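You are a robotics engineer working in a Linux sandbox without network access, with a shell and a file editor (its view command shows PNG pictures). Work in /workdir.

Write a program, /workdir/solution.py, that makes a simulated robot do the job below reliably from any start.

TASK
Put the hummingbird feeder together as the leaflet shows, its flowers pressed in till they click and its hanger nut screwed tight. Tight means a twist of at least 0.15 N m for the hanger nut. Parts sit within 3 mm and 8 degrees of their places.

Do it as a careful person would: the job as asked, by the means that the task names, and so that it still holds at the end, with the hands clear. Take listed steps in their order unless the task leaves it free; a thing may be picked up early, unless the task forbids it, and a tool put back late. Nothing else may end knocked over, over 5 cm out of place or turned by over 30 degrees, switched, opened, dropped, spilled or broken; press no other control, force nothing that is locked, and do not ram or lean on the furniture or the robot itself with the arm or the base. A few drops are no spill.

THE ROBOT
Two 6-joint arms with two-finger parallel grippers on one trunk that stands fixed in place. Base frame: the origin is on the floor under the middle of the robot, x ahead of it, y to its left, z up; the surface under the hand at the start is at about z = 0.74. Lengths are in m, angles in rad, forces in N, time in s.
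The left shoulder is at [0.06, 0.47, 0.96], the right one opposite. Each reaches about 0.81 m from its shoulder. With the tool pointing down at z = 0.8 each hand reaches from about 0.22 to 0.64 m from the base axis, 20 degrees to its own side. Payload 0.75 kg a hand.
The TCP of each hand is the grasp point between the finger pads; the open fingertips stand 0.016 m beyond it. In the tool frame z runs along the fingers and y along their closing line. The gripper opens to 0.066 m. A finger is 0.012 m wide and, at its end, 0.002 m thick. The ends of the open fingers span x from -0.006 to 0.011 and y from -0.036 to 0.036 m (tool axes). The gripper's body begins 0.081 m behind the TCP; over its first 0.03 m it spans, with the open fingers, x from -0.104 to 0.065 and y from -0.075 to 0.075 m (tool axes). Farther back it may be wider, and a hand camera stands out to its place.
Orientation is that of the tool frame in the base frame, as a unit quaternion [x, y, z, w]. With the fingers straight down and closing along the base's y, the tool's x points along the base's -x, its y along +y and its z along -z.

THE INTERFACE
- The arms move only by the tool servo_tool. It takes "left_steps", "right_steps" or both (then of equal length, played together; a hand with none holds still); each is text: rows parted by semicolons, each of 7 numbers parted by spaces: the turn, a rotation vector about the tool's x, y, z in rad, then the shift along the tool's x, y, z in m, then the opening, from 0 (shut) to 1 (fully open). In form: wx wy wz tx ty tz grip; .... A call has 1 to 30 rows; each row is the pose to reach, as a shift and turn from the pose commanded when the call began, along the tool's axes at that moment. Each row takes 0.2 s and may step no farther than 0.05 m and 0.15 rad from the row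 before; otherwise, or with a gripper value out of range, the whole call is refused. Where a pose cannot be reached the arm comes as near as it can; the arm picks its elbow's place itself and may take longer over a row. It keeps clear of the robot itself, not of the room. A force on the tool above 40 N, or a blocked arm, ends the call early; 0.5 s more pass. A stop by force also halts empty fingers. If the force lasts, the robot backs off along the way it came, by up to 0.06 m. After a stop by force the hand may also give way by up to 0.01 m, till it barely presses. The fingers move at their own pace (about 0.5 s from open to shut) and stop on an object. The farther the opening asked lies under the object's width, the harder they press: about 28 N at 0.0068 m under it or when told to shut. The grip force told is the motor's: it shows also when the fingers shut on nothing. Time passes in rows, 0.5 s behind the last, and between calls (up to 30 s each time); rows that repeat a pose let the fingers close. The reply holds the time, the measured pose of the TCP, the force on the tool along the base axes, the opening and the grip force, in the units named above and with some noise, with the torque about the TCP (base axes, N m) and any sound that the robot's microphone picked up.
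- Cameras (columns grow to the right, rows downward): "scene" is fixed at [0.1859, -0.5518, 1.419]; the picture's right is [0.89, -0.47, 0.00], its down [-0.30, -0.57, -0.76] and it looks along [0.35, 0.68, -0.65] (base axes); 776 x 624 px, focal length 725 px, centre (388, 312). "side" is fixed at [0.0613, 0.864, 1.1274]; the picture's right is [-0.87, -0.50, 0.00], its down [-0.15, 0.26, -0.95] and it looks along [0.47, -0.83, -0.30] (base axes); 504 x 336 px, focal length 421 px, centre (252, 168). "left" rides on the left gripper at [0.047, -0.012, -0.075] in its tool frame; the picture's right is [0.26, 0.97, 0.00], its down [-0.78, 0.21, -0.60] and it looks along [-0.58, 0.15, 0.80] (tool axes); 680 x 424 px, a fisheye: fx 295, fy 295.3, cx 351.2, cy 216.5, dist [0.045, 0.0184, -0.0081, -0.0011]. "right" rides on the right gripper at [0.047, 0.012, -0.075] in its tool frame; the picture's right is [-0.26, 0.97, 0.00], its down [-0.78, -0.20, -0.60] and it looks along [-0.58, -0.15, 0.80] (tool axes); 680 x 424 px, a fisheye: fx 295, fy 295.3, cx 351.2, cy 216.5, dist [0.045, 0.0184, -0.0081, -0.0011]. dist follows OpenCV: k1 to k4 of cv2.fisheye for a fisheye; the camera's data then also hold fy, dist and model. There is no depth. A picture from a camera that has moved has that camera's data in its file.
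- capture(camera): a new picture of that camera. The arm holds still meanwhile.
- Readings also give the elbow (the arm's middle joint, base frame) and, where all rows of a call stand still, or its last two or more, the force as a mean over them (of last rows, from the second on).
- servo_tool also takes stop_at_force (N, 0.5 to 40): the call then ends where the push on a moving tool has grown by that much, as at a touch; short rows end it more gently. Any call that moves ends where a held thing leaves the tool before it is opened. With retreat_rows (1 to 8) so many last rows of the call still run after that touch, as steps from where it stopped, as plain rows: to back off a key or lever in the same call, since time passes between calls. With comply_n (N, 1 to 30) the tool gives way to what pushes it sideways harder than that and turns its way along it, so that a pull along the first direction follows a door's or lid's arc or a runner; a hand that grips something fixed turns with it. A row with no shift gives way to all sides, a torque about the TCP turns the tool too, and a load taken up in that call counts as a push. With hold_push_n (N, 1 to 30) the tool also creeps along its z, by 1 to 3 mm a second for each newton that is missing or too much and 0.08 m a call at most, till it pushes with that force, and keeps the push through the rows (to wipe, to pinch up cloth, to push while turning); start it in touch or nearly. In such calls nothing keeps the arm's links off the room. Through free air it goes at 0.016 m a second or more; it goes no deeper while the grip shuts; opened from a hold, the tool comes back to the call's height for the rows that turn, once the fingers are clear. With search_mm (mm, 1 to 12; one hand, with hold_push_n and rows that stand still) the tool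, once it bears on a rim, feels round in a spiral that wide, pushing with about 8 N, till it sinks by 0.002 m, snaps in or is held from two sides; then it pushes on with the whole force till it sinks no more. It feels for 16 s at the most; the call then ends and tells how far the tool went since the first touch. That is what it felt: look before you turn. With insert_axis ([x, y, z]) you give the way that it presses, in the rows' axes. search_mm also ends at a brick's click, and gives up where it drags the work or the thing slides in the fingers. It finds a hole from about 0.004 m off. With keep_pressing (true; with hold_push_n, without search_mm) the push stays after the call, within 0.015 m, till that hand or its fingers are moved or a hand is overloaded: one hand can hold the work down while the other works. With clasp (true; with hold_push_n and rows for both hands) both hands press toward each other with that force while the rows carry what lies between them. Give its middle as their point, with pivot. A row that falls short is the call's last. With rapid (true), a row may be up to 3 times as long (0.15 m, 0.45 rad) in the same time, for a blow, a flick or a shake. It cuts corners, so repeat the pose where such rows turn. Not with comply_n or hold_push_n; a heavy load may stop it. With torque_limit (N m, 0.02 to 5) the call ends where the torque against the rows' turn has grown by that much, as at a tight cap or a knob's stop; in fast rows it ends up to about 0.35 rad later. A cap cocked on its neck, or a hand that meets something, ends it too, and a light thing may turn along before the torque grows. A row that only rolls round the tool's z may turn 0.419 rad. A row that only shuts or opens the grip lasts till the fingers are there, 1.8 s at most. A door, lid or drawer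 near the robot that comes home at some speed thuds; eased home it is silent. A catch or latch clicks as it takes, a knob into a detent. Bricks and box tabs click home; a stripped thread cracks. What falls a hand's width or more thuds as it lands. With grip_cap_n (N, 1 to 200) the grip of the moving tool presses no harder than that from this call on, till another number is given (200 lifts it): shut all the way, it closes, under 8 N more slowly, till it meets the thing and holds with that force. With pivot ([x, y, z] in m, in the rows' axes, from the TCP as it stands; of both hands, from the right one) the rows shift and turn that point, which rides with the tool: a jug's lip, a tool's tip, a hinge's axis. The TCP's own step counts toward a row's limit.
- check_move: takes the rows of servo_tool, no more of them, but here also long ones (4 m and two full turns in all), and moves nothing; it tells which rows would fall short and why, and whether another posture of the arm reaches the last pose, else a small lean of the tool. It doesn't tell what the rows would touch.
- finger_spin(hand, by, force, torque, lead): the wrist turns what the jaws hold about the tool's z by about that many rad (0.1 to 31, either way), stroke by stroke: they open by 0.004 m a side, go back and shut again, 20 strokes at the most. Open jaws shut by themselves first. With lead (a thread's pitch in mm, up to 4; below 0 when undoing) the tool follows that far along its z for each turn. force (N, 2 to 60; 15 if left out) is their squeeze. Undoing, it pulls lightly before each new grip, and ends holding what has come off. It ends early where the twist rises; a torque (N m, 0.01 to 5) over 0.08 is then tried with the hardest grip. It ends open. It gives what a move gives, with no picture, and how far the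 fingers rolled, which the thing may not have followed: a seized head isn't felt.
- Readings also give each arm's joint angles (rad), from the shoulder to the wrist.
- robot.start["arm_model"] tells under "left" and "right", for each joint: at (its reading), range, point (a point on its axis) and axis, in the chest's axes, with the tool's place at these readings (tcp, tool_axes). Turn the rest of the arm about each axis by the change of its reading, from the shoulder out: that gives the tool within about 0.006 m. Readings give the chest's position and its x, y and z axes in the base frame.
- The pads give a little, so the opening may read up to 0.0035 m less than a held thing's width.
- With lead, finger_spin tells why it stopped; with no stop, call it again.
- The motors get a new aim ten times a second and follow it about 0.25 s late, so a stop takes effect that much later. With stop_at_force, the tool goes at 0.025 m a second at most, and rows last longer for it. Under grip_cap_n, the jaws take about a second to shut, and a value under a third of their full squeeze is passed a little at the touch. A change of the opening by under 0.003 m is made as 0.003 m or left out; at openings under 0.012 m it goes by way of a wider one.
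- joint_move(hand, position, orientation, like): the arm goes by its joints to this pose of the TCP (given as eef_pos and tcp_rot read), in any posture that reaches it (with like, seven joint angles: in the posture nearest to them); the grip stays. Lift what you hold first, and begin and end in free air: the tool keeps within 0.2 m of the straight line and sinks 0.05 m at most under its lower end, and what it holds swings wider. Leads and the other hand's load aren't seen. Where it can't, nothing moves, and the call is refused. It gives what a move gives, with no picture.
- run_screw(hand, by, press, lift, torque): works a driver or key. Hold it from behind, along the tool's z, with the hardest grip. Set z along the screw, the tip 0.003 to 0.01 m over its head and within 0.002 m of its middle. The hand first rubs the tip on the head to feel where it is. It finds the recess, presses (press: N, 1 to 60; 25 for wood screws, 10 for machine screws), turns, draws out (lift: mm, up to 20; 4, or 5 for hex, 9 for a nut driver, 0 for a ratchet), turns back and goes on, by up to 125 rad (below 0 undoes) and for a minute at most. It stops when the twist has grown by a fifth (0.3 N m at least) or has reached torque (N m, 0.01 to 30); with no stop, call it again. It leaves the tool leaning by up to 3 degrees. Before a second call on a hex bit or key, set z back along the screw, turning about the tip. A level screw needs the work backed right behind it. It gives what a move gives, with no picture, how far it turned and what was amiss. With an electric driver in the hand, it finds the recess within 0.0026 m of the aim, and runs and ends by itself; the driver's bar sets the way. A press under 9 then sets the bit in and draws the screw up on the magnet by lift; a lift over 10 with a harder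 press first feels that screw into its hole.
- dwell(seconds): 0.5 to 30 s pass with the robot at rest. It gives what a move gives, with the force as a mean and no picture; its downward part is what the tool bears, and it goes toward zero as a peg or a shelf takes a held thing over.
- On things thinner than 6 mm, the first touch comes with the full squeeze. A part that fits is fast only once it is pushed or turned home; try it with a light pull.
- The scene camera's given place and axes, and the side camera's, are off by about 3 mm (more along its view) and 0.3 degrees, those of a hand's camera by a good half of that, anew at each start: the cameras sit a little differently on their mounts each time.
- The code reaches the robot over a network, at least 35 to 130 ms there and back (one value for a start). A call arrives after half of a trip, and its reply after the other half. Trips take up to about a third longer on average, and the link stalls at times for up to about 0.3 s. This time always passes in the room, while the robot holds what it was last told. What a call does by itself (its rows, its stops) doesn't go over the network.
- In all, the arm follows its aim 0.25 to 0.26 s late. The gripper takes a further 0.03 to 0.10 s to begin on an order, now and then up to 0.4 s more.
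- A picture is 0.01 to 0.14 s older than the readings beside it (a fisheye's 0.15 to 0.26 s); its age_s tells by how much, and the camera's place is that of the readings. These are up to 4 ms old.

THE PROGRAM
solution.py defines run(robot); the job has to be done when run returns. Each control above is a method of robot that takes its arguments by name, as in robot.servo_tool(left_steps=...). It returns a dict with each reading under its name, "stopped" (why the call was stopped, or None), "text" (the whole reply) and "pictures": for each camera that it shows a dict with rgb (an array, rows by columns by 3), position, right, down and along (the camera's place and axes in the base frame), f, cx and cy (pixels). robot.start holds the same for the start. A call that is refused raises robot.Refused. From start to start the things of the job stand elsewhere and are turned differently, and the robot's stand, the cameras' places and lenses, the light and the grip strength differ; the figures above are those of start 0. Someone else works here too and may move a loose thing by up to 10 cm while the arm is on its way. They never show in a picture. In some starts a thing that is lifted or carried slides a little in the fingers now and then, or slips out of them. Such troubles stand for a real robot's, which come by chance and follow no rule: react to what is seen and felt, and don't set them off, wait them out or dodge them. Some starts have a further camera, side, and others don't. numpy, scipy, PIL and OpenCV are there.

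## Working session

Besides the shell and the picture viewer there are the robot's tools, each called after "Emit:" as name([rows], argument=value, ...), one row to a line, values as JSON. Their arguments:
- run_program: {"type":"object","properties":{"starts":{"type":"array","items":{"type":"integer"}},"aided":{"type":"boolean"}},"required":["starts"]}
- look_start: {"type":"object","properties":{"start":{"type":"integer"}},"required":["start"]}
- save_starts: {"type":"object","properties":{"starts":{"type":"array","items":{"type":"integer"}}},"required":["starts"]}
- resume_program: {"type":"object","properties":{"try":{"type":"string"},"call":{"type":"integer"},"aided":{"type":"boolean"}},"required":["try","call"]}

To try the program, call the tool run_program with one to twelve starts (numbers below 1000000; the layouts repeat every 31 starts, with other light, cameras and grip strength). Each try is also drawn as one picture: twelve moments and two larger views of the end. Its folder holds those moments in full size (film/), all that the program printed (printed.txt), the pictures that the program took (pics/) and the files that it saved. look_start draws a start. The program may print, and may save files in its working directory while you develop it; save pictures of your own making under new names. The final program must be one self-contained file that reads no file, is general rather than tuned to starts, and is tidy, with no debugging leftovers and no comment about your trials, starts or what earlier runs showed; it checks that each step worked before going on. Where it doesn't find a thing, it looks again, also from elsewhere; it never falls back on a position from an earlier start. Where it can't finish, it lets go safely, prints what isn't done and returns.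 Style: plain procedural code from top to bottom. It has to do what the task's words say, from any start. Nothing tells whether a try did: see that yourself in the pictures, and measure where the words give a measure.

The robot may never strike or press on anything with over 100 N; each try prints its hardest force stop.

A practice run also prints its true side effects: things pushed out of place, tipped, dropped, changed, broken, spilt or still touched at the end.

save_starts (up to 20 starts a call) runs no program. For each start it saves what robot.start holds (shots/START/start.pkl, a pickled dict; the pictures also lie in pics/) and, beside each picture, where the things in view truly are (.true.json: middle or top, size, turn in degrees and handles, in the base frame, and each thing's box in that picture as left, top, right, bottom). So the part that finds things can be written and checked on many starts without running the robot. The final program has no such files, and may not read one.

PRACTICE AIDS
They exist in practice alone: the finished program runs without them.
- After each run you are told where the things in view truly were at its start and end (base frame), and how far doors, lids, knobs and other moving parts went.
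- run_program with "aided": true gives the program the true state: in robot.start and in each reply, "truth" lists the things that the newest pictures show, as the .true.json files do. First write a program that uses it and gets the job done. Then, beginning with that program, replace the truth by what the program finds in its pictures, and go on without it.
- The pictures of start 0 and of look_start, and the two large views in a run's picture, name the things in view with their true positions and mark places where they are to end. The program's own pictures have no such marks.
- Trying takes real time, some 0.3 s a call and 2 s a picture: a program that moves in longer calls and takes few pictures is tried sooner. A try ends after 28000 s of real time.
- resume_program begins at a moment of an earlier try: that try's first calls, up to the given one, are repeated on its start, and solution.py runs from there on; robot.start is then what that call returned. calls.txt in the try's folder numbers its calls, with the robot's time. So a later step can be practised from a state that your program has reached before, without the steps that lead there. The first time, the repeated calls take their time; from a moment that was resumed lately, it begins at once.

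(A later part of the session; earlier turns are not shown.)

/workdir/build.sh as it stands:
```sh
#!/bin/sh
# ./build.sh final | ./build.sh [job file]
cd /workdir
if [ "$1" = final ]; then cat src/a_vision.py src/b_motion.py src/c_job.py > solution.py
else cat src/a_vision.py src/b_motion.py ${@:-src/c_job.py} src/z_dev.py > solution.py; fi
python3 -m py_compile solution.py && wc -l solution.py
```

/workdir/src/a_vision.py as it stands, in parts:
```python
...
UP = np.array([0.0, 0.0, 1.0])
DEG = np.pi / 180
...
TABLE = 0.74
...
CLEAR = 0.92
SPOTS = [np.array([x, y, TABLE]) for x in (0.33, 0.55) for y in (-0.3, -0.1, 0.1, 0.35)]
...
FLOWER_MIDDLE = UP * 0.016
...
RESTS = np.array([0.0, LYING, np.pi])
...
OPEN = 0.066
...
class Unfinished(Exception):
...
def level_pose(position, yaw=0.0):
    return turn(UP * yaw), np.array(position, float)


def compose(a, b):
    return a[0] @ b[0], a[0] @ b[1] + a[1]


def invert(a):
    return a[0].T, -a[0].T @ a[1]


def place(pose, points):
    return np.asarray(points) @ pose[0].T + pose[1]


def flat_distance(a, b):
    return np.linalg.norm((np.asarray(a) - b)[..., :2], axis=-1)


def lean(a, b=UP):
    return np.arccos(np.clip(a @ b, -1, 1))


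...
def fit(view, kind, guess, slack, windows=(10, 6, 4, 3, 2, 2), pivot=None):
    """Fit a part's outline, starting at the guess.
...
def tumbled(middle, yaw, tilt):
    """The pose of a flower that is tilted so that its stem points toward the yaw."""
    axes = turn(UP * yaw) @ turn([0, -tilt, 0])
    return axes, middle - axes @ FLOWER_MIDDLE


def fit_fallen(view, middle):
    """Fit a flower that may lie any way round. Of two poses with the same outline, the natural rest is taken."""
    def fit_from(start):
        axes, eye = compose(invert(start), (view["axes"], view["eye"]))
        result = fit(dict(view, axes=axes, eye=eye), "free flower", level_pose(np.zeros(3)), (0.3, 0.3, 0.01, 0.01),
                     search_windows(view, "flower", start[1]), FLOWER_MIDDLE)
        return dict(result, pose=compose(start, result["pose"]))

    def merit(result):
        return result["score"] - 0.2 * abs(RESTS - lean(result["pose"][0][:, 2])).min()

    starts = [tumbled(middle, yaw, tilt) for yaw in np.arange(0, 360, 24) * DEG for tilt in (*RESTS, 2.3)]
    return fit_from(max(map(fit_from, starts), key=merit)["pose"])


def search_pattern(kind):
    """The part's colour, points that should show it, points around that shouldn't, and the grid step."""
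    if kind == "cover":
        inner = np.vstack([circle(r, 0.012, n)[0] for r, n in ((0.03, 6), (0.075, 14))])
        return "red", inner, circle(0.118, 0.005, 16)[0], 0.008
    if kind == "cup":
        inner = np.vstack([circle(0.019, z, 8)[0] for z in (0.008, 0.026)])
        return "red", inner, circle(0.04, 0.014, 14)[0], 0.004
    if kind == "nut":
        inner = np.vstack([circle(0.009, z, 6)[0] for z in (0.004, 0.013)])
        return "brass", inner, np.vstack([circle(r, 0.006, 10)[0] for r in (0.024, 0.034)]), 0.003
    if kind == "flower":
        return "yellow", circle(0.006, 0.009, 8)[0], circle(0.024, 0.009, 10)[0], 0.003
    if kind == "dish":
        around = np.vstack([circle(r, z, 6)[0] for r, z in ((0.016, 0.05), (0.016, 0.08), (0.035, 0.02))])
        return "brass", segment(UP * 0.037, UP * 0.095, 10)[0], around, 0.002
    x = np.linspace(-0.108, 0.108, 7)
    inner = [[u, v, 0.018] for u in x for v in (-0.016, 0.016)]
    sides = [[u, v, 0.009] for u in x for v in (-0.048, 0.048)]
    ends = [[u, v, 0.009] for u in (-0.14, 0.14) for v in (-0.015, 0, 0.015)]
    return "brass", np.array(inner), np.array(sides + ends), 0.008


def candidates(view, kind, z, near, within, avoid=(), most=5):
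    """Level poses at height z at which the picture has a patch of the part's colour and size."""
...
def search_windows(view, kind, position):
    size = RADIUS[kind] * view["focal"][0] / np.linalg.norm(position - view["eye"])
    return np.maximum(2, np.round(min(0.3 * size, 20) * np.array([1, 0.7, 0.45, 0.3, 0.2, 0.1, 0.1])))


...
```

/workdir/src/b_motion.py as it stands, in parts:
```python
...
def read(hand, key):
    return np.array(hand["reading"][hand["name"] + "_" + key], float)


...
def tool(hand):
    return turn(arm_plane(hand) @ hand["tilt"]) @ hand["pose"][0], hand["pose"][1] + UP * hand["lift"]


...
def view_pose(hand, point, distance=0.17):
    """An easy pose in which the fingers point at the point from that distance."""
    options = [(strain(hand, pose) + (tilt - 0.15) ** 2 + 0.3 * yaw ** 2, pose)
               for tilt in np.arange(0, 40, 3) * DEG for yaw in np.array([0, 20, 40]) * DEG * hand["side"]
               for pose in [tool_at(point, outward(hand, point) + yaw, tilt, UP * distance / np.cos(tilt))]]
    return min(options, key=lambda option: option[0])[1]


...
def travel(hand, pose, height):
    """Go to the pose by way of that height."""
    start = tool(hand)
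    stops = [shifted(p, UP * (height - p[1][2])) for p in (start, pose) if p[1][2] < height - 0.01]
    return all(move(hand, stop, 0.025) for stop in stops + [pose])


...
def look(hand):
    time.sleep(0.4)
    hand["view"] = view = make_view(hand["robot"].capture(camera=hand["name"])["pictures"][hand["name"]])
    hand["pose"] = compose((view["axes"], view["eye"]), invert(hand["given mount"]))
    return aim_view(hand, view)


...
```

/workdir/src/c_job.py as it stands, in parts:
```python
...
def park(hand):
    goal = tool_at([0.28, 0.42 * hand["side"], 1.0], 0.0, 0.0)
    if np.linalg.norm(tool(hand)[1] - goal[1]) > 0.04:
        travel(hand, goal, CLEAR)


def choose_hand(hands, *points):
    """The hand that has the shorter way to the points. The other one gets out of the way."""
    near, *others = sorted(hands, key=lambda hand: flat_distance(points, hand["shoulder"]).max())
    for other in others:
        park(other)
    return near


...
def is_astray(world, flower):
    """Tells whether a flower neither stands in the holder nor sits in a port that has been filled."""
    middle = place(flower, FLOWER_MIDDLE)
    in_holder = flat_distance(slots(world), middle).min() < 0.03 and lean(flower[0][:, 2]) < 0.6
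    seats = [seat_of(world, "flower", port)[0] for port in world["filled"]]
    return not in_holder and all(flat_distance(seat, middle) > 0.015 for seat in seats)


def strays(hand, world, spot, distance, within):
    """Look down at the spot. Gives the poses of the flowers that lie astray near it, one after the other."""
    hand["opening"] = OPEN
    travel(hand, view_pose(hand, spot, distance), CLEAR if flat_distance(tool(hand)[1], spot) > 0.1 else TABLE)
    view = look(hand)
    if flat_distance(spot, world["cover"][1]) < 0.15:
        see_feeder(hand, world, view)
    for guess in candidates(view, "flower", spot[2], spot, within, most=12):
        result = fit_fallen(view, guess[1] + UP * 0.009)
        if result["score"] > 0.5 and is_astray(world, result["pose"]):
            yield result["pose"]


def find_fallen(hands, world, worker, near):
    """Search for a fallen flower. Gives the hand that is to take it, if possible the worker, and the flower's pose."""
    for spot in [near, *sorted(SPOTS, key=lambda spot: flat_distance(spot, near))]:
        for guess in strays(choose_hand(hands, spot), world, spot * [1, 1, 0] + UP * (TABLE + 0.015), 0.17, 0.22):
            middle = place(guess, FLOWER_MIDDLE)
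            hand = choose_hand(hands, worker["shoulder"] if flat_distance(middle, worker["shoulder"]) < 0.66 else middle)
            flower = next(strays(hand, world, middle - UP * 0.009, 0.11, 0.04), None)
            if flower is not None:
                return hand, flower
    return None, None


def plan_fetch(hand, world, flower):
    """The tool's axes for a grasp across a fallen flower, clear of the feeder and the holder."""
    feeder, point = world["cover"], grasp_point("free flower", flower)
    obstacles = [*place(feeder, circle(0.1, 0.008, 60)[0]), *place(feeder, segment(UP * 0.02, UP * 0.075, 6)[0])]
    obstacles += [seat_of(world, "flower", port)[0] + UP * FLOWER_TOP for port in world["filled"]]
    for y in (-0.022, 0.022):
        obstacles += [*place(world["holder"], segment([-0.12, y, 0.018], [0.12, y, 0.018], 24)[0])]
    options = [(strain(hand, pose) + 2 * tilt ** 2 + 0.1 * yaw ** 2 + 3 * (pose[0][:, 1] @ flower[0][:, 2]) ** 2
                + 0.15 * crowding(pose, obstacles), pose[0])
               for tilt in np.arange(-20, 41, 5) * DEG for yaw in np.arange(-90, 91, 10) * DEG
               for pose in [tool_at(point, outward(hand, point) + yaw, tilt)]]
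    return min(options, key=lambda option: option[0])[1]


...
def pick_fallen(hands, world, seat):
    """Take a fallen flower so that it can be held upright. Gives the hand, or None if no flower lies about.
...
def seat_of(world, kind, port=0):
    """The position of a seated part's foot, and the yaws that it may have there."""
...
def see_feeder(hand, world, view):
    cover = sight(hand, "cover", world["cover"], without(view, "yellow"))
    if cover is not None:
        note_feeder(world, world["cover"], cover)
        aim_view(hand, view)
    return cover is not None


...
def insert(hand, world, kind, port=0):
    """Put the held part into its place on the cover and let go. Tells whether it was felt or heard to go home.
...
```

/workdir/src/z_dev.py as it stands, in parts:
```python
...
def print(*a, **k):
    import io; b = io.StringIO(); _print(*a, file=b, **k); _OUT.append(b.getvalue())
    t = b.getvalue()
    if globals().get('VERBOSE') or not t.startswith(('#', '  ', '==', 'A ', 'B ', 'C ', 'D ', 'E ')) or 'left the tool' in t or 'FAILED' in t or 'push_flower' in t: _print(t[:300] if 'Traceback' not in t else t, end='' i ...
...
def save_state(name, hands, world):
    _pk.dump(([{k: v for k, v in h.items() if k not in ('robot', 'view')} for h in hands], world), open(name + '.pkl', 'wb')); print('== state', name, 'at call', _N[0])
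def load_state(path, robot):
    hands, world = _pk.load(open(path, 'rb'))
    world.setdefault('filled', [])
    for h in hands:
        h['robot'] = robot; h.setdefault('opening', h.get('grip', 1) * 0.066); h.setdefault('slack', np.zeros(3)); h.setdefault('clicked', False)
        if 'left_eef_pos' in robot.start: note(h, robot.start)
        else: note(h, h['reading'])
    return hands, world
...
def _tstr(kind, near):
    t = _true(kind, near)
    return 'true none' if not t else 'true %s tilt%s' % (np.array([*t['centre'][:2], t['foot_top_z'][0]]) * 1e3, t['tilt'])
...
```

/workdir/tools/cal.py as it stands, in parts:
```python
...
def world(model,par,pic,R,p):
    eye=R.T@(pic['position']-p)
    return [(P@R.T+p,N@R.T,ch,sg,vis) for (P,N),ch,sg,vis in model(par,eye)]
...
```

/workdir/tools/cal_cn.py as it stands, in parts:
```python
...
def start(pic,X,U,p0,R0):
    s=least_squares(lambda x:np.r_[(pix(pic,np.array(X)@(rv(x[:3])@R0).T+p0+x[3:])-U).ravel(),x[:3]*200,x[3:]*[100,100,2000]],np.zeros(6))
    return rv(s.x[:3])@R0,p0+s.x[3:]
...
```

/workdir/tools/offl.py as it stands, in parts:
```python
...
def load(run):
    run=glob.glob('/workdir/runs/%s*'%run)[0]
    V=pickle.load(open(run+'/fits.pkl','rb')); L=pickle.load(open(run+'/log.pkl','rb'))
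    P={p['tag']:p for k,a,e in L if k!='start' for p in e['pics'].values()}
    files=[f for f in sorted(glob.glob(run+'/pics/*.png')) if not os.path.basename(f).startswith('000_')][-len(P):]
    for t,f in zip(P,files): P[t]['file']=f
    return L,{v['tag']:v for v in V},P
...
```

```bash
cd /workdir && python3 - <<'E'
import re
p='src/a_vision.py'; s=open(p).read()
old=s[s.index('def fit_fallen'):s.index('def search_pattern')]
new='''def merit(result):
    """Of two poses of a fallen flower with the same outline, the natural rest is the likelier one."""
    return result["score"] - 0.2 * abs(RESTS - lean(result["pose"][0][:, 2])).min()


def fit_fallen(view, middle):
    """Fit a flower that may lie any way round."""
    def fit_from(start):
        axes, eye = compose(invert(start), (view["axes"], view["eye"]))
        result = fit(dict(view, axes=axes, eye=eye), "free flower", level_pose(np.zeros(3)), (0.3, 0.3, 0.01, 0.01),
                     search_windows(view, "flower", start[1]), FLOWER_MIDDLE)
        return dict(result, pose=compose(start, result["pose"]))

    fits = []
    for first in (0, 15):
        fits += [fit_from(tumbled(middle, yaw * DEG, tilt)) for yaw in range(first, 360, 30) for tilt in (*RESTS, 2.3)]
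        fits.append(fit_from(max(fits, key=merit)["pose"]))
        middle = place(fits[-1]["pose"], FLOWER_MIDDLE)
    return max(fits, key=merit)


'''
s=s.replace(old,new); open(p,'w').write(s)
E
./build.sh final && time python3 tools/fallen.py 043
```

```text
1428 solution.py
d0.2 * dist 257 sc 0.91 shown 1.00 err [-8.6 -7.6 -3.5] tilt   4/  0 stem -174 yaw  -50 n 0
d0.2 * dist 257 sc 0.91 shown 1.00 err [-8.6 -7.7 -3.6] tilt   4/  0 stem -174 yaw  -50 n 1
d0.2 * dist 255 sc 0.90 shown 1.00 err [-9.  -7.1 -1.9] tilt   4/  0 stem  176 yaw  -50 n 2
d0.2   dist 323 sc 0.83 shown 1.00 err [-17.4 -18.1 -26.8] tilt  16/142 stem  -88 yaw   71 n 3
d0.2   dist 358 sc 0.79 shown 1.00 err [-15.5  -5.1  -1.5] tilt  74/ 76 stem  176 yaw -104 n 4
   8.0 s
d0.1 * dist 156 sc 0.93 shown 1.00 err [-3.8 -4.7  1.6] tilt   5/  0 stem  125 yaw  -50 n 5
d0.1 * dist 156 sc 0.93 shown 1.00 err [-3.8 -4.7  1.5] tilt   5/  0 stem  126 yaw  -50 n 6
d0.1   dist 262 sc 0.60 shown 1.00 err [10.1  8.9  0.2] tilt  67/ 76 stem  -78 yaw -104 n 7
d0.1   dist 285 sc 0.66 shown 1.00 err [ -8.5 -11.3  -6.3] tilt  73/ 76 stem  175 yaw -104 n 8
d0.1   dist 284 sc 0.63 shown 1.00 err [ -8.4 -10.4  -5.8] tilt  74/ 76 stem  174 yaw -104 n 9
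   8.0 s
d0.2 * dist 308 sc 0.49 shown 1.00 err [ -2.8  -9.1 -16.3] tilt  69/ 76 stem  -97 yaw  -57 n 10
d0.2   dist 240 sc 0.92 shown 1.00 err [-4.4 -5.2  0.8] tilt   2/  0 stem  164 yaw  -50 n 11
d0.2   dist 238 sc 0.92 shown 1.00 err [-4.8 -5.2  2.4] tilt   2/  0 stem  153 yaw  -50 n 12
d0.2   dist 238 sc 0.92 shown 1.00 err [-4.8 -5.2  2.4] tilt   2/  0 stem  153 yaw  -50 n 13
d0.2   dist 323 sc 0.72 shown 0.79 err [-12.   -5.4  -6.8] tilt  75/ 76 stem  173 yaw -104 n 14
   7.9 s
d0.1 * dist 236 sc 0.48 shown 1.00 err [ 14.8 -20.  -38.1] tilt 168/ 76 stem  105 yaw  -57 n 15
d0.1   dist 141 sc 0.88 shown 0.92 err [-2.7 -4.7  2.2] tilt   2/  0 stem -148 yaw  -50 n 16
d0.1   dist 141 sc 0.89 shown 0.92 err [-2.6 -4.6  2. ] tilt   2/  0 stem -162 yaw  -50 n 17
d0.1   dist 226 sc 0.75 shown 0.71 err [-6.  -3.   0.9] tilt  77/ 76 stem  173 yaw -104 n 18
d0.1   dist 229 sc 0.77 shown 0.68 err [-7.2 -4.6 -1.5] tilt  77/ 76 stem  173 yaw -104 n 19
   8.1 s
d0.2 * dist 296 sc 0.80 shown 1.00 err [-3.9  3.4  0.6] tilt  76/ 76 stem  177 yaw -104 n 20
d0.2   dist 278 sc 0.79 shown 1.00 err [-7.7  2.1  7.6] tilt  94/142 stem   62 yaw   71 n 21
d0.2   dist 281 sc 0.79 shown 1.00 err [-7.   2.4  4.5] tilt  94/142 stem   62 yaw   71 n 22
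d0.2   dist 371 sc 0.88 shown 1.00 err [-8.7 13.8 -2. ] tilt   2/  0 stem  150 yaw  -50 n 23
d0.2   dist 371 sc 0.88 shown 1.00 err [-8.6 14.  -2.2] tilt   2/  0 stem  153 yaw  -50 n 24
   8.0 s
d0.1 * dist 193 sc 0.82 shown 1.00 err [-2.7  1.3  2.2] tilt  76/ 76 stem  177 yaw -104 n 25
d0.1   dist 180 sc 0.76 shown 1.00 err [-6.5 -1.2  7.8] tilt 151/142 stem   63 yaw   71 n 26
d0.1   dist 180 sc 0.76 shown 1.00 err [-6.5 -1.3  8. ] tilt 151/142 stem   63 yaw   71 n 27
d0.1   dist 285 sc 0.89 shown 1.00 err [-8.6 11.   0.6] tilt   1/  0 stem -130 yaw  -50 n 28
d0.1   dist 286 sc 0.88 shown 1.00 err [-8.6 11.   0.6] tilt   2/  0 stem -129 yaw  -50 n 29
   8.0 s
d0.2   dist 297 sc 0.73 shown 1.00 err [12.4 35.9  1.6] tilt   7/ 76 stem  -21 yaw -104 n 30
d0.2   dist 296 sc 0.74 shown 1.00 err [12.1 36.2  2.9] tilt   7/ 76 stem  -32 yaw -104 n 31
d0.2   dist 285 sc 0.93 shown 1.00 err [ -8.1 -11.   -5.6] tilt   3/  0 stem -179 yaw  -50 n 32
d0.2   dist 285 sc 0.93 shown 1.00 err [ -8.1 -11.   -5.7] tilt   3/  0 stem  179 yaw  -50 n 33
d0.2   dist 285 sc 0.93 shown 1.00 err [ -8.1 -11.   -5.7] tilt   3/  0 stem  178 yaw  -50 n 34
   8.2 s
d0.1 * dist 174 sc 0.66 shown 1.00 err [ -5.  -12.  -13.3] tilt  23/142 stem  -31 yaw   71 n 35
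d0.1 * dist 155 sc 0.71 shown 1.00 err [-5.7 -4.6  5. ] tilt 143/142 stem   60 yaw   71 n 36
d0.1   dist 292 sc 0.47 shown 1.00 err [ 36.5  57.5 -45. ] tilt  88/ 76 stem   13 yaw  -57 n 37
d0.1   dist 188 sc 0.89 shown 1.00 err [-3.7 -7.9  2.8] tilt   3/  0 stem  169 yaw  -50 n 38
d0.1   dist 187 sc 0.84 shown 1.00 err [-4.  -7.9  3. ] tilt   3/  0 stem  167 yaw  -50 n 39
   8.1 s
d0.2 * dist 294 sc 0.87 shown 1.00 err [ 9.4 -1.4  3.5] tilt  79/ 76 stem  -15 yaw  130 n 40
d0.2 * dist 296 sc 0.85 shown 1.00 err [ 9.8 -1.1  2.3] tilt  79/ 76 stem  -15 yaw  130 n 41
   3.3 s
d0.1 * dist 193 sc 0.84 shown 1.00 err [-1.   2.8  2.9] tilt  76/ 76 stem  -14 yaw  130 n 42
d0.1 * dist 193 sc 0.84 shown 1.00 err [-1.1  2.8  3.2] tilt  76/ 76 stem  -14 yaw  130 n 43
   3.2 s
real	1m12.080s
user	1m12.075s
sys	0m0.140s
```

```bash
cd /workdir && python3 - <<'E'
p='src/c_job.py'; s=open(p).read()
old=s[s.index('def strays'):s.index('def plan_fetch')]
new='''def strays(hand, world, spot, distance, within):
    """Look down at the spot. Gives the poses of the flowers that lie astray near it, the surest first."""
    hand["opening"] = OPEN
    travel(hand, view_pose(hand, spot, distance), CLEAR if flat_distance(tool(hand)[1], spot) > 0.1 else TABLE)
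    view = look(hand)
    if flat_distance(spot, world["cover"][1]) < 0.15:
        see_feeder(hand, world, view)
    fits = [fit_fallen(view, pose[1] + UP * 0.009) for pose in candidates(view, "flower", spot[2], spot, within, (), 12)]
    distinct = []
    for result in sorted(fits, key=merit, reverse=True):
        if result["score"] > 0.5 and all(flat_distance(result["pose"][1], other[1]) > 0.03 for other in distinct):
            distinct.append(result["pose"])
    return [pose for pose in distinct if is_astray(world, pose)]


def find_fallen(hands, world, worker, near):
    """Search for a fallen flower. Gives the hand that is to take it, if possible the worker, and the flower's pose."""
    for spot in [near, *sorted(SPOTS, key=lambda spot: flat_distance(spot, near))]:
        found = strays(choose_hand(hands, spot), world, spot * [1, 1, 0] + UP * (TABLE + 0.015), 0.17, 0.22)
        for middle in sorted((place(pose, FLOWER_MIDDLE) for pose in found), key=lambda p: flat_distance(p, near)):
            is_near = flat_distance(middle, worker["shoulder"]) < 0.66
            hand = choose_hand(hands, worker["shoulder"] if is_near else middle)
            for flower in strays(hand, world, middle - UP * 0.009, 0.11, 0.04):
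                return hand, flower
    return None, None


'''
s=s.replace(old,new); open(p,'w').write(s)
E
cat exp/state.py 2>/dev/null; ls exp; grep -n "state" runs/043_start20/dev.txt; sed -n 186,193p runs/043_start20/calls.txt; head -3 runs/043_start20/calls.txt; tail -12 runs/043_start20/dev.txt
```

```text
STATE = '/workdir/runs/040_start20/fit_cover.pkl'
SEED = 1
DROPS = [(1.0, 0.05), (0.3, 0.13), (0.8, 0.13), (1.0, 0.07), (0.0, 0.09)]
e1.py
e10.py
e11.py
e12.py
e13.py
e14.py
e15.py
e16.py
e17.py
e18.py
e19.py
e2.py
e3.py
e30.py
e31.py
e32.py
e34.py
e4.py
e5.py
e6.py
e7.py
e8.py
e9.py
e_drop.py
e_ins.py
e_look.py
lib0.py
lib1.py
r_screw.py
state.py
25:== state dropped at call 117
186 259.1 s servo_tool
187 259.9 s servo_tool
188 262.8 s servo_tool
189 262.9 s capture
190 266.0 s servo_tool
191 266.5 s capture
192 268.2 s servo_tool
193 268.7 s capture
1 2.2 s servo_tool
2 2.7 s capture
3 4.0 s servo_tool
#81  refit flower w21.9 True d[ 1.1 -4.1 -3.6] rot[ 9.   3.2 -0.7] sc 0.72 / cover 
#90 locate flower right [ 447.  -219.3  746.7] sc 0.15 0.88 0.32 true [ 444. -222.  749.] tilt0 lift 3.0 tilt [1.6 0.8]
#105  reach flower tilt 10 [1.1 0.  7.3] sc 0.74
#108  refit flower w22.1 True d[ 0.7  3.6 -2.2] rot[-10.    1.7  -0.6] sc 0.75 / cover 
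cover [0.3 0.1 0.8]
FL [0.381, 0.113, 0.79] yaw -50.0 tilt 0 [0.778, 0.802] r 0.063
FL [0.4, 0.035, 0.75] yaw -57.0 tilt 76 [0.733, 0.766] r 0.106
FL [0.251, -0.03, 0.75] yaw -104.0 tilt 76 [0.73, 0.769] r 0.149
FL [0.276, 0.025, 0.785] yaw 71.0 tilt 142 [0.767, 0.803] r 0.089
FL [0.29, -0.248, 0.75] yaw 130.0 tilt 76 [0.733, 0.766] r 0.352
== state dropped at call 117
END rel 9 dish -82
```

```bash
cd /workdir && cat > exp/e_fetch.py <<'E'


def run(robot):
    hands, world = load_state(STATE, robot)
    left, right = hands
    for port in sorted(range(5), key=lambda port: -flat_distance(seat_of(world, "flower", port)[0], right["shoulder"])):
        seat = seat_of(world, "flower", port)[0]
        try:
            hand = pick_fallen(hands, world, seat)
            print('F picked', hand and hand['name'])
            if hand is None: break
            save_state('held%d' % port, hands, world)
            ok = insert(hand, world, "flower", port)
            print('F inserted', ok, _tstr('flower', seat))
            if ok: world['filled'].append(port)
        except Unfinished as e:
            print('F unfinished', e)
            break
    for hand in hands: park(hand)
E
cat > exp/state.py <<'E'
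STATE = '/workdir/runs/043_start20/dropped.pkl'
E
./build.sh src/c_job.py exp/e_fetch.py exp/state.py
```

```text
1576 solution.py
```

Emit:
resume_program(try="043_start20", call=189, aided=true)

```text
start 20: the program ran to its end; ended at 1553 s after 524 calls; force stops 2, the hardest at 45 N; side effects: none; picture: runs/044_start20/film.png
truly, at the start (base frame, m): feeder dish middle [0.459, 0.119, 0.789], turned -72.0 degrees; feeder cover middle [0.475, 0.349, 0.755], turned -92.0 degrees; ant moat cup middle [0.531, -0.158, 0.754], turned -85.0 degrees; flower port middle [0.43, -0.035, 0.761], turned -86.0 degrees; flower port middle [0.434, -0.081, 0.761], turned -86.0 degrees; flower port middle [0.437, -0.128, 0.761], turned -86.0 degrees; flower port middle [0.441, -0.175, 0.761], turned -86.0 degrees; flower port middle [0.445, -0.222, 0.761], turned -86.0 degrees; hanger nut middle [0.623, -0.192, 0.766], turned -73.0 degrees; flower holder middle [0.437, -0.128, 0.749], turned -86.0 degrees
truly, at the end (base frame, m): feeder dish middle [0.278, 0.086, 0.789], turned -66.0 degrees; feeder cover middle [0.278, 0.087, 0.782], turned -115.0 degrees; ant moat cup middle [0.531, -0.158, 0.754], turned -85.0 degrees; flower port middle [0.285, 0.14, 0.784], turned 28.0 degrees; flower port middle [0.304, 0.039, 0.784], turned -115.0 degrees; flower port middle [0.331, 0.097, 0.784], turned 99.0 degrees; flower port middle [0.229, 0.109, 0.784], turned -115.0 degrees; flower port middle [0.29, -0.248, 0.75], turned 130.0 degrees; hanger nut middle [0.623, -0.192, 0.766], turned -73.0 degrees; flower holder middle [0.426, -0.109, 0.749], turned -83.0 degrees
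ilt76
F#396 grasp True w23.2 yaw -90 tilt 50 F[-5.4 -1.8  4. ] true [453. 417. 730.] tilt75
F picked left
F inserted True true [304.  39. 772.] tilt0
F#447 found right [ 614.9 -192.4  774.8] tilt 175 stem -122 true [ 290. -248.  733.] tilt76
#449  reach free flower tilt 20 FAILED sc 0.29
F#449 grasp False w42.1 yaw 27 tilt 20 F[12.7  6.5 -2.6] true [ 290. -248.  733.] tilt76
F#454 found right [ 612.4 -192.7  777.2] tilt 169 stem 164 true [ 290. -248.  733.] tilt76
#458  reach free flower tilt 20 FAILED sc 0.33
F#458 grasp False w42.1 yaw 17 tilt 20 F[-1.7 -1.3  2. ] true [ 290. -248.  733.] tilt76
F#463 found right [ 626.4 -190.8  748.1] tilt 76 stem -46 true [ 290. -248.  733.] tilt76
#467  reach free flower tilt 30 FAILED sc 0.24
F#467 grasp False w42.1 yaw -23 tilt 30 F[-4.1 -3.9  2.1] true [ 290. -248.  733.] tilt76
F#472 found right [ 613.7 -193.2  778.5] tilt 178 stem -157 true [ 290. -248.  733.] tilt76
#474  reach free flower tilt 20 FAILED sc 0.32
F#474 grasp False w42.1 yaw 27 tilt 20 F[10.8  4.8 -2.1] true [ 290. -248.  733.] tilt76
F#479 found right [ 614.6 -188.   771.5] tilt 80 stem 69 true [ 290. -248.  733.] tilt76
#481  reach free flower tilt 20 FAILED sc 0.19
F#481 grasp False w42.1 yaw 66 tilt 20 F[-13.6  -5.1   0.3] true [ 290. -248.  733.] tilt76
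F#486 found right [ 623.6 -190.4  750.8] tilt 9 stem -29 true [ 290. -248.  733.] tilt76
#490  reach free flower tilt 20 FAILED sc 0.30
F#490 grasp False w42.1 yaw 27 tilt 20 F[-12.3  -5.    2.3] true [ 290. -248.  733.] tilt76
F#495 found right [ 626.2 -190.9  748.1] tilt 75 stem -45 true [ 290. -248.  733.] tilt76
#497  reach free flower tilt 30 FAILED sc 0.28
F#497 grasp False w42.1 yaw -23 tilt 30 F[-9.6 -9.1  1.9] true [ 290. -248.  733.] tilt76
F#502 found right [ 626.1 -191.3  746.3] tilt 74 stem -51 true [ 290. -248.  733.] tilt76
#504  reach free flower tilt 30 FAILED sc 0.32
F#504 grasp False w42.1 yaw -23 tilt 30 F[-10.3  -8.5   1.4] true [ 290. -248.  733.] tilt76
F#509 found right [ 619.8 -190.9  767.4] tilt 171 stem -179 true [ 290. -248.  733.] tilt76
#513  reach free flower tilt 20 FAILED sc 0.27
F#513 grasp False w42.1 yaw 27 tilt 20 F[12.3  5.9 -2. ] true [ 290. -248.  733.] tilt76
F#518 found right [ 624.  -192.5  752.1] tilt 75 stem -22 true [ 290. -248.  733.] tilt76
#520  reach free flower tilt 25 FAILED sc 0.33
F#520 grasp False w42.1 yaw -13 tilt 25 F[-7.3 -4.9  0.8] true [ 290. -248.  733.] tilt76
F unfinished a fallen flower could not be picked up
END rel -7 dish -66
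```

```bash
cd /workdir && grep -v "^#.*\(refit\|hover\)" runs/044_start20/dev.txt | cut -c1-210 | head -120
```

```text
#3 locate holder right [ 434.6 -124.9  742.8] sc 0.82 true [ 437. -128.  740.] tilt0 lift 3.0 tilt [1.6 0.8]
F#9 found left [378.  106.  790.4] tilt 1 stem 96 true [381. 113. 778.] tilt0
#17  reach free flower tilt 0 [2.6 1.3 8.8] sc 0.74
F#18 grasp True w23.2 yaw -49 tilt -0 F[-0.8  2.5  4.1] true [380. 112. 778.] tilt1
F#31 laid yaw -94 tilt 45 true [453. 428. 734.] tilt76
F#35 found left [453.1 428.4 749.1] tilt 74 stem -99 true [453. 428. 734.] tilt76
#44  reach free flower tilt 50 [ 3.3 -0.7  9.5] sc 0.75
F#45 grasp True w23.0 yaw -99 tilt 50 F[-5.3 -2.3  2.9] true [453. 427. 733.] tilt76
F picked left
== state held1 at call 46
#58  lowered flower True end [-0.2 -0.4  0. ]
   [59 servo_tool] heard: snap
F inserted True true [338. 150. 772.] tilt0
#67 locate holder right [ 435.1 -124.6  741.7] sc 0.91 true [ 437. -128.  740.] tilt0 lift 3.0 tilt [1.6 0.8]
F#79 found left [242.7 -37.3 751.6] tilt 75 stem 176 true [251. -30. 730.] tilt76
#88  reach free flower tilt 0 [ 3.5 -1.5  7.1] sc 0.51
F#89 grasp True w22.7 yaw -9 tilt -0 F[ 0.7 -1.3  0.5] true [250. -27. 733.] tilt75
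F#102 laid yaw 86 tilt -0 true [455. 429. 732.] tilt76
F#106 found left [456.6 429.3 748.7] tilt 74 stem -92 true [455. 429. 732.] tilt76
#115  reach free flower tilt 50 [ 2.7 -0.5  9.1] sc 0.78
F#116 grasp True w22.7 yaw -92 tilt 50 F[-3.2 -1.9  2.7] true [456. 428. 732.] tilt79
F picked left
== state held0 at call 117
#129  lowered flower True end [ 0.3 -0.   1.4]
   [130 servo_tool] heard: snap
F inserted True true [374. 100. 772.] tilt0
#138 locate holder right [ 434.1 -123.7  741.7] sc 0.90 true [ 437. -128.  740.] tilt0 lift 3.0 tilt [1.6 0.8]
F#147 found left [270.3  16.4 791.1] tilt 140 stem 65 true [278.  23. 767.] tilt141
#157  reach free flower tilt 0 [2.4 0.1 8.5] sc 0.67
F#158 grasp True w16.2 yaw -115 tilt -0 F[-4.1  7.4  2. ] true [278.  24. 767.] tilt139
F#171 laid yaw 86 tilt 45 true [467. 445. 732.] tilt76
F#175 found left [467.4 446.2 750.6] tilt 75 stem -97 true [467. 445. 732.] tilt76
#185  reach free flower tilt 50 [ 1.9 -0.6  9.4] sc 0.73
F#186 grasp True w22.7 yaw -97 tilt 50 F[-3.8 -1.7  2.8] true [467. 445. 732.] tilt77
F picked left
== state held2 at call 187
#200  lowered flower True end [0.9 0.3 0. ]
   [201 servo_tool] heard: snap
F inserted True true [274. 133. 772.] tilt0
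#209 locate holder right [ 435.3 -124.2  741.7] sc 0.93 true [ 437. -128.  740.] tilt0 lift 3.0 tilt [1.6 0.8]
F#234 found left [412.2  -3.3 680.2] tilt 16 stem -95 true [400.  35. 733.] tilt76
#236  reach free flower tilt 5 FAILED sc 0.19
F#236 grasp False w41.6 yaw -43 tilt 5 F[-6.1 10.1  2.2] true [400.  35. 733.] tilt76
F#253 found left [404.3  42.6 735.6] tilt 62 stem 150 true [400.  35. 733.] tilt76
#255  reach free flower tilt 10 FAILED sc 0.19
F#255 grasp False w41.6 yaw -31 tilt -10 F[-15.3  16.7   2.5] true [400.  35. 733.] tilt76
   [256 servo_tool] left hand out of reach, approached as far as the arm can: row 2 (row 2: the arm is stretched; short by 0.013 m and 0.0 rad)
F#260 found left [415.1  35.4 718.1] tilt 153 stem -170 true [400.  35. 733.] tilt76
#262  reach free flower tilt 10 FAILED sc 0.22
F#262 grasp False w41.6 yaw -31 tilt -10 F[-23.4  26.6   9.6] true [400.  35. 733.] tilt76
   [263 servo_tool] left hand out of reach, approached as far as the arm can: row 2 (row 2: the arm is stretched; short by 0.012 m and 0.0 rad) | stops so far: 1, the hardest at 40 N | stopped in row 3 (left ha
   [264 servo_tool] stops so far: 1, the hardest at 40 N
   [266 servo_tool] stops so far: 1, the hardest at 40 N
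F#267 found left [328.3  43.1 690.9] tilt 168 stem -85 true [400.  35. 733.] tilt76
   [268 servo_tool] stops so far: 1, the hardest at 40 N
#269  reach free flower tilt 5 FAILED sc 0.08
F#269 grasp False w41.6 yaw -78 tilt 5 F[-4.1  9.2 18.3] true [377.  87. 772.] tilt0
   [270 servo_tool] stops so far: 1, the hardest at 40 N
   [271 servo_tool] stops so far: 1, the hardest at 40 N
   [273 servo_tool] stops so far: 1, the hardest at 40 N
   [275 servo_tool] stops so far: 1, the hardest at 40 N
   [276 servo_tool] stops so far: 1, the hardest at 40 N
   [278 servo_tool] stops so far: 1, the hardest at 40 N
   [279 servo_tool] stops so far: 1, the hardest at 40 N
   [280 servo_tool] stops so far: 1, the hardest at 40 N
   [282 servo_tool] stops so far: 1, the hardest at 40 N
   [283 servo_tool] stops so far: 1, the hardest at 40 N
   [285 servo_tool] stops so far: 1, the hardest at 40 N
   [286 servo_tool] stops so far: 1, the hardest at 40 N
   [288 servo_tool] stops so far: 1, the hardest at 40 N
   [289 servo_tool] stops so far: 1, the hardest at 40 N
   [290 servo_tool] stops so far: 1, the hardest at 40 N
F#291 found left [411.3  15.3 718.2] tilt 121 stem 73 true [400.  35. 733.] tilt76
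   [292 servo_tool] stops so far: 1, the hardest at 40 N
   [294 servo_tool] stops so far: 1, the hardest at 40 N
   [296 servo_tool] stops so far: 1, the hardest at 40 N
   [297 servo_tool] stops so far: 1, the hardest at 40 N
   [298 servo_tool] stops so far: 2, the hardest at 45 N | stopped in row 3 (left hand): the force on the tool passed its limit at 45 N (the readings are from after the stop); the commanded pose is now the meas
#298  reach free flower tilt 15 FAILED sc 0.36
F#298 grasp False w42.4 yaw -103 tilt 15 F[-1.2  1.5  4.2] true [409.  33. 732.] tilt77
   [299 servo_tool] stops so far: 2, the hardest at 45 N
   [300 servo_tool] stops so far: 2, the hardest at 45 N
   [302 servo_tool] stops so far: 2, the hardest at 45 N
F#303 found left [405.9  26.6 750.1] tilt 75 stem -84 true [409.  33. 732.] tilt77
   [304 servo_tool] stops so far: 2, the hardest at 45 N
   [306 servo_tool] stops so far: 2, the hardest at 45 N
   [308 servo_tool] stops so far: 2, the hardest at 45 N
   [309 servo_tool] stops so far: 2, the hardest at 45 N
   [310 servo_tool] stops so far: 2, the hardest at 45 N
   [311 servo_tool] stops so far: 2, the hardest at 45 N
   [312 servo_tool] stops so far: 2, the hardest at 45 N
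   [314 servo_tool] stops so far: 2, the hardest at 45 N
#314  reach free flower tilt 5 [2.5 0.9 7.4] sc 0.74
   [315 servo_tool] stops so far: 2, the hardest at 45 N
F#315 grasp True w24.6 yaw -101 tilt 5 F[-2.3  3.2  5.9] true [410.  31. 732.] tilt77
   [316 servo_tool] stops so far: 2, the hardest at 45 N
   [317 servo_tool] stops so far: 2, the hardest at 45 N
   [319 servo_tool] stops so far: 2, the hardest at 45 N
F#320 found left [409.9  -3.8 756.5] tilt 72 stem -161 true [414.  -1. 729.] tilt77
   [321 servo_tool] stops so far: 2, the hardest at 45 N
   [323 servo_tool] stops so far: 2, the hardest at 45 N
   [325 servo_tool] stops so far: 2, the hardest at 45 N
   [326 servo_tool] stops so far: 2, the hardest at 45 N
   [327 servo_tool] stops so far: 2, the hardest at 45 N
   [328 servo_tool] stops so far: 2, the hardest at 45 N
   [329 servo_tool] stops so far: 2, the hardest at 45 N
   [330 servo_tool] stops so far: 2, the hardest at 45 N
   [331 servo_tool] stops so far: 2, the hardest at 45 N
   [332 servo_tool] stops so far: 2, the hardest at 45 N
   [333 servo_tool] stops so far: 2, the hardest at 45 N
   [334 servo_tool] stops so far: 2, the hardest at 45 N
   [335 servo_tool] stops so far: 2, the hardest at 45 N
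   [336 servo_tool] stops so far: 2, the hardest at 45 N
   [337 servo_tool] stops so far: 2, the hardest at 45 N
   [338 servo_tool] stops so far: 2, the hardest at 45 N
   [339 servo_tool] stops so far: 2, the hardest at 45 N
   [340 servo_tool] stops so far: 2, the hardest at 45 N
   [341 servo_tool] stops so far: 2, the hardest at 45 N
   [342 servo_tool] stops so far: 2, the hardest at 45 N
#343  reach free flower tilt 10 FAILED sc 0.18
```

View /workdir/runs/044_start20/film.png

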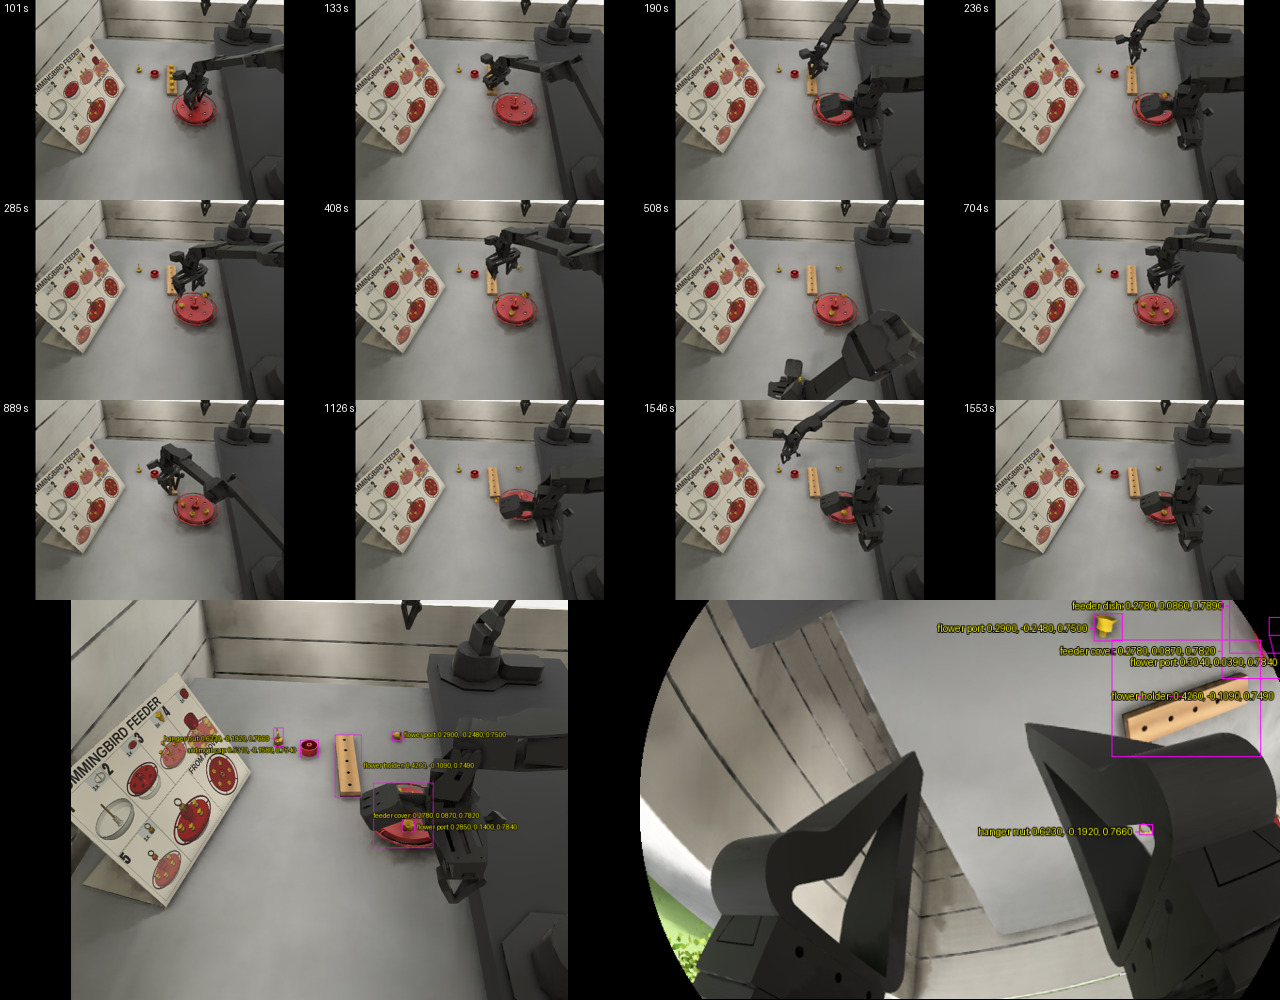

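```bash
cd /workdir && grep -v "stops so far: [12], the hardest at 4[05] N$" runs/044_start20/dev.txt | cut -c1-200 | sed -n '/^F#315/,/^F#454/p'; ls runs/044_start20/pics | sed -n '1,400p' | tr '\n' ' ' | cut -c1-3000; cat tools/ov.py
```

```text
F#315 grasp True w24.6 yaw -101 tilt 5 F[-2.3  3.2  5.9] true [410.  31. 732.] tilt77
F#320 found left [409.9  -3.8 756.5] tilt 72 stem -161 true [414.  -1. 729.] tilt77
#343  reach free flower tilt 10 FAILED sc 0.18
F#343 grasp False w42.1 yaw -3 tilt 10 F[-6.4  9.4 29. ] true [414.   0. 729.] tilt77
F#352 found left [395.4  17.6 751.1] tilt 74 stem -125 true [397.  23. 730.] tilt76
#369  reach free flower tilt 5 [3.2 0.7 8.8] sc 0.71
F#370 grasp True w19.2 yaw -112 tilt 5 F[ 4.3 -3.8  9. ] true [389.  19. 742.] tilt85
F#383 laid yaw -74 tilt 5 true [452. 417. 730.] tilt76
F#387 found left [452.6 419.6 750.6] tilt 73 stem -90 true [452. 417. 730.] tilt76
#395  reach free flower tilt 50 [ 4.3 -0.4  8.7] sc 0.73
F#396 grasp True w23.2 yaw -90 tilt 50 F[-5.4 -1.8  4. ] true [453. 417. 730.] tilt75
F picked left
== state held4 at call 397
#400  refit flower w23.2 True d[-0.1  0.3  0. ] rot[ 0.8  0.  -1.7] sc 0.71 / cover 0.68
#402  refit flower w23.2 True d[-0.2  0.2 -0.1] rot[ 1.1  0.  -2.3] sc 0.78 / cover 0.65
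#402  hover est [-1.4  1.1 33. ] tilt 0.6 true [-3.3  0.6 31. ] tilt 4 ERR flower [1.9 0.5 2. ]
#407  lowered flower False end [ 0.3 -1.7  8.1]
#412  refit flower w23.2 True d[-0.2  0.2 -0.1] rot[ 1.   0.  -2.1] sc 0.78 / cover 0.68
#412  hover est [ 0.9 -0.8 33.6] tilt 0.3 true [-0.3 -0.5 32. ] tilt 4 ERR flower [ 1.2 -0.3  1.6]
#418  lowered flower True end [ 0.7 -0.6  0.6]
F inserted True true [304.  39. 772.] tilt0
#427 locate holder right [ 423.4 -107.2  742.8] sc 0.76 true [ 426. -109.  740.] tilt0 lift 3.3 tilt [1.  0.9]
F#447 found right [ 614.9 -192.4  774.8] tilt 175 stem -122 true [ 290. -248.  733.] tilt76
#449  reach free flower tilt 20 FAILED sc 0.29
F#449 grasp False w42.1 yaw 27 tilt 20 F[12.7  6.5 -2.6] true [ 290. -248.  733.] tilt76
F#454 found right [ 612.4 -192.7  777.2] tilt 169 stem 164 true [ 290. -248.  733.] tilt76
225_scene.json 225_scene.png 228_right.json 228_right.png 232_left.json 232_left.png 235_left.json 235_left.png 237_left.json 237_left.png 239_left.json 239_left.png 243_left.json 243_left.png 261_left.json 261_left.png 263_left.json 263_left.png 266_left.json 266_left.png 268_left.json 268_left.png 273_left.json 273_left.png 278_left.json 278_left.png 281_left.json 281_left.png 298_right.json 298_right.png 302_left.json 302_left.png 306_left.json 306_left.png 308_left.json 308_left.png 312_left.json 312_left.png 314_left.json 314_left.png 316_left.json 316_left.png 321_left.json 321_left.png 339_left.json 339_left.png 341_left.json 341_left.png 343_left.json 343_left.png 345_left.json 345_left.png 351_left.json 351_left.png 356_left.json 356_left.png 358_left.json 358_left.png 375_right.json 375_right.png 379_left.json 379_left.png 382_left.json 382_left.png 385_left.json 385_left.png 387_left.json 387_left.png 390_left.json 390_left.png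 395_left.json 395_left.png 413_left.json 413_left.png 415_left.json 415_left.png 417_left.json 417_left.png 419_left.json 419_left.png 425_left.json 425_left.png 431_left.json 431_left.png 433_left.json 433_left.png 450_right.json 450_right.png 455_left.json 455_left.png 457_left.json 457_left.png 461_right.json 461_right.png 465_left.json 465_left.png 468_left.json 468_left.png 470_left.json 470_left.png 473_right.json 473_right.png 478_left.json 478_left.png 480_left.json 480_left.png 485_right.json 485_right.png 489_left.json 489_left.png 494_right.json 494_right.png 498_left.json 498_left.png 500_left.json 500_left.png 503_left.json 503_left.png 505_left.json 505_left.png 508_left.json 508_left.png 511_left.json 511_left.png 513_left.json 513_left.png 515_left.json 515_left.png 518_left.json 518_left.png 520_left.json 520_left.png 524_right.json 524_right.png 528_left.json 528_left.png 531_left.json 531_left.png 534_right.json 534_right.png 539_left.json 539_left.png 541_left.json 541_left.png 543_left.json 543_left.png 549_left.json 549_left.png 551_left.json 551_left.png 553_left.json 553_left.png 555_left.json 555_left.png 561_left.json 561_left.png 566_left.json 566_left.png 569_left.json 569_left.png 571_left.json 571_left.png 573_left.json 573_left.png 592_left.json 592_left.png 597_right.json 597_right.png 602_left.json 602_left.png 604_left.json 604_left.png 606_left.json 606_left.png 616_left.json 616_left.png 635_left.json 635_left.png 638_left.json 638_left.png 640_left.json 640_left.png 642_left.json 642_left.png 646_left.json 646_left.png 651_left.json 651_left.png 653_left.json 653_left.png 663_left.json 663_left.png 679_right.json 679_right.png 683_left.json 683_left.png 685_left.json 685_left.png 688_right.json 688_right.png 692_left.json 692_left.png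 694_left.json 694_left.png 697_right.json 697_right.png 700_right.json 700_right.png 702_right.json 702_right.png 705_right.json 705_right.png 707_right.json 707_right.png 709_right.json 709_right.png 711_right.json 711_right.png 714_right.json 
# ov.py run out cols scale crop|- tag-prefixes...   draws fits over the run's pictures
import sys,glob,pickle,cv2,numpy as np,os
run=glob.glob('/workdir/runs/%s*'%sys.argv[1])[0]; out,cols,scale,crop=sys.argv[2],int(sys.argv[3]),float(sys.argv[4]),sys.argv[5]
V=pickle.load(open(run+'/fits.pkl','rb')); files=sorted(glob.glob(run+'/pics/*.png')); L=pickle.load(open(run+'/log.pkl','rb'))
tags=[p['tag'] for k,a,e in L if k!='start' for p in e['pics'].values()]
files=[f for f in files if not os.path.basename(f).startswith('000_')][-len(tags):]
F=dict(zip(tags,files)); ims=[]
want=[int(w) for w in sys.argv[6:]]
for t in tags:
    if want and int(t[:3]) not in want: continue
    im=cv2.imread(F[t]); x0,y0,x1,y1=(0,0,im.shape[1],im.shape[0]) if crop=='-' else map(int,crop.split(','))
    im=cv2.resize(im[y0:y1,x0:x1],None,fx=scale,fy=scale,interpolation=cv2.INTER_CUBIC if scale>1 else cv2.INTER_AREA); txt=t
    for v in V:
        if v['tag']!=t: continue
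        for f in v['fits'].values():
            txt+=' %s %.2f'%(f['kind'],f['score'])
            for uv,ok,sh in zip(f['uv'],f['ok'],f['shown']):
                p=(uv-[x0,y0]+.5)*scale-.5
                if sh and abs(p).max()<5000: cv2.circle(im,tuple(int(x) for x in np.round(p*16)),16,(0,255,0) if ok else (255,0,0),-1,cv2.LINE_AA,4)
    cv2.putText(im,txt,(3,14),0,0.45,(255,0,255),1); ims.append(im)
H=max(i.shape[0] for i in ims);W=max(i.shape[1] for i in ims)
ims=[cv2.copyMakeBorder(i,0,H-i.shape[0],0,W-i.shape[1],0) for i in ims]
while len(ims)%cols: ims.append(np.zeros_like(ims[0]))
cv2.imwrite(out,np.vstack([np.hstack(ims[i:i+cols]) for i in range(0,len(ims),cols)])); print(tags if not want else '')
```

```bash
cd /workdir && python3 tools/ov.py 044 view/a.png 3 0.65 - 224 226 228 230 234 252 253 260 267 291 303 320 && python3 - <<'E'
import pickle
L=pickle.load(open('/workdir/runs/044_start20/log.pkl','rb'))
print([i for i,(k,a,e) in enumerate(L) if k=='capture' and 205<i<355])
E
```

```text
[209, 213, 215, 218, 222, 225, 227, 230, 234, 236, 241, 245, 249, 253, 255, 258, 260, 262, 265, 267, 269, 272, 274, 277, 281, 284, 287, 291, 293, 295, 301, 303, 305, 307, 313, 318, 320, 322, 324, 343, 348, 352, 354]
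```

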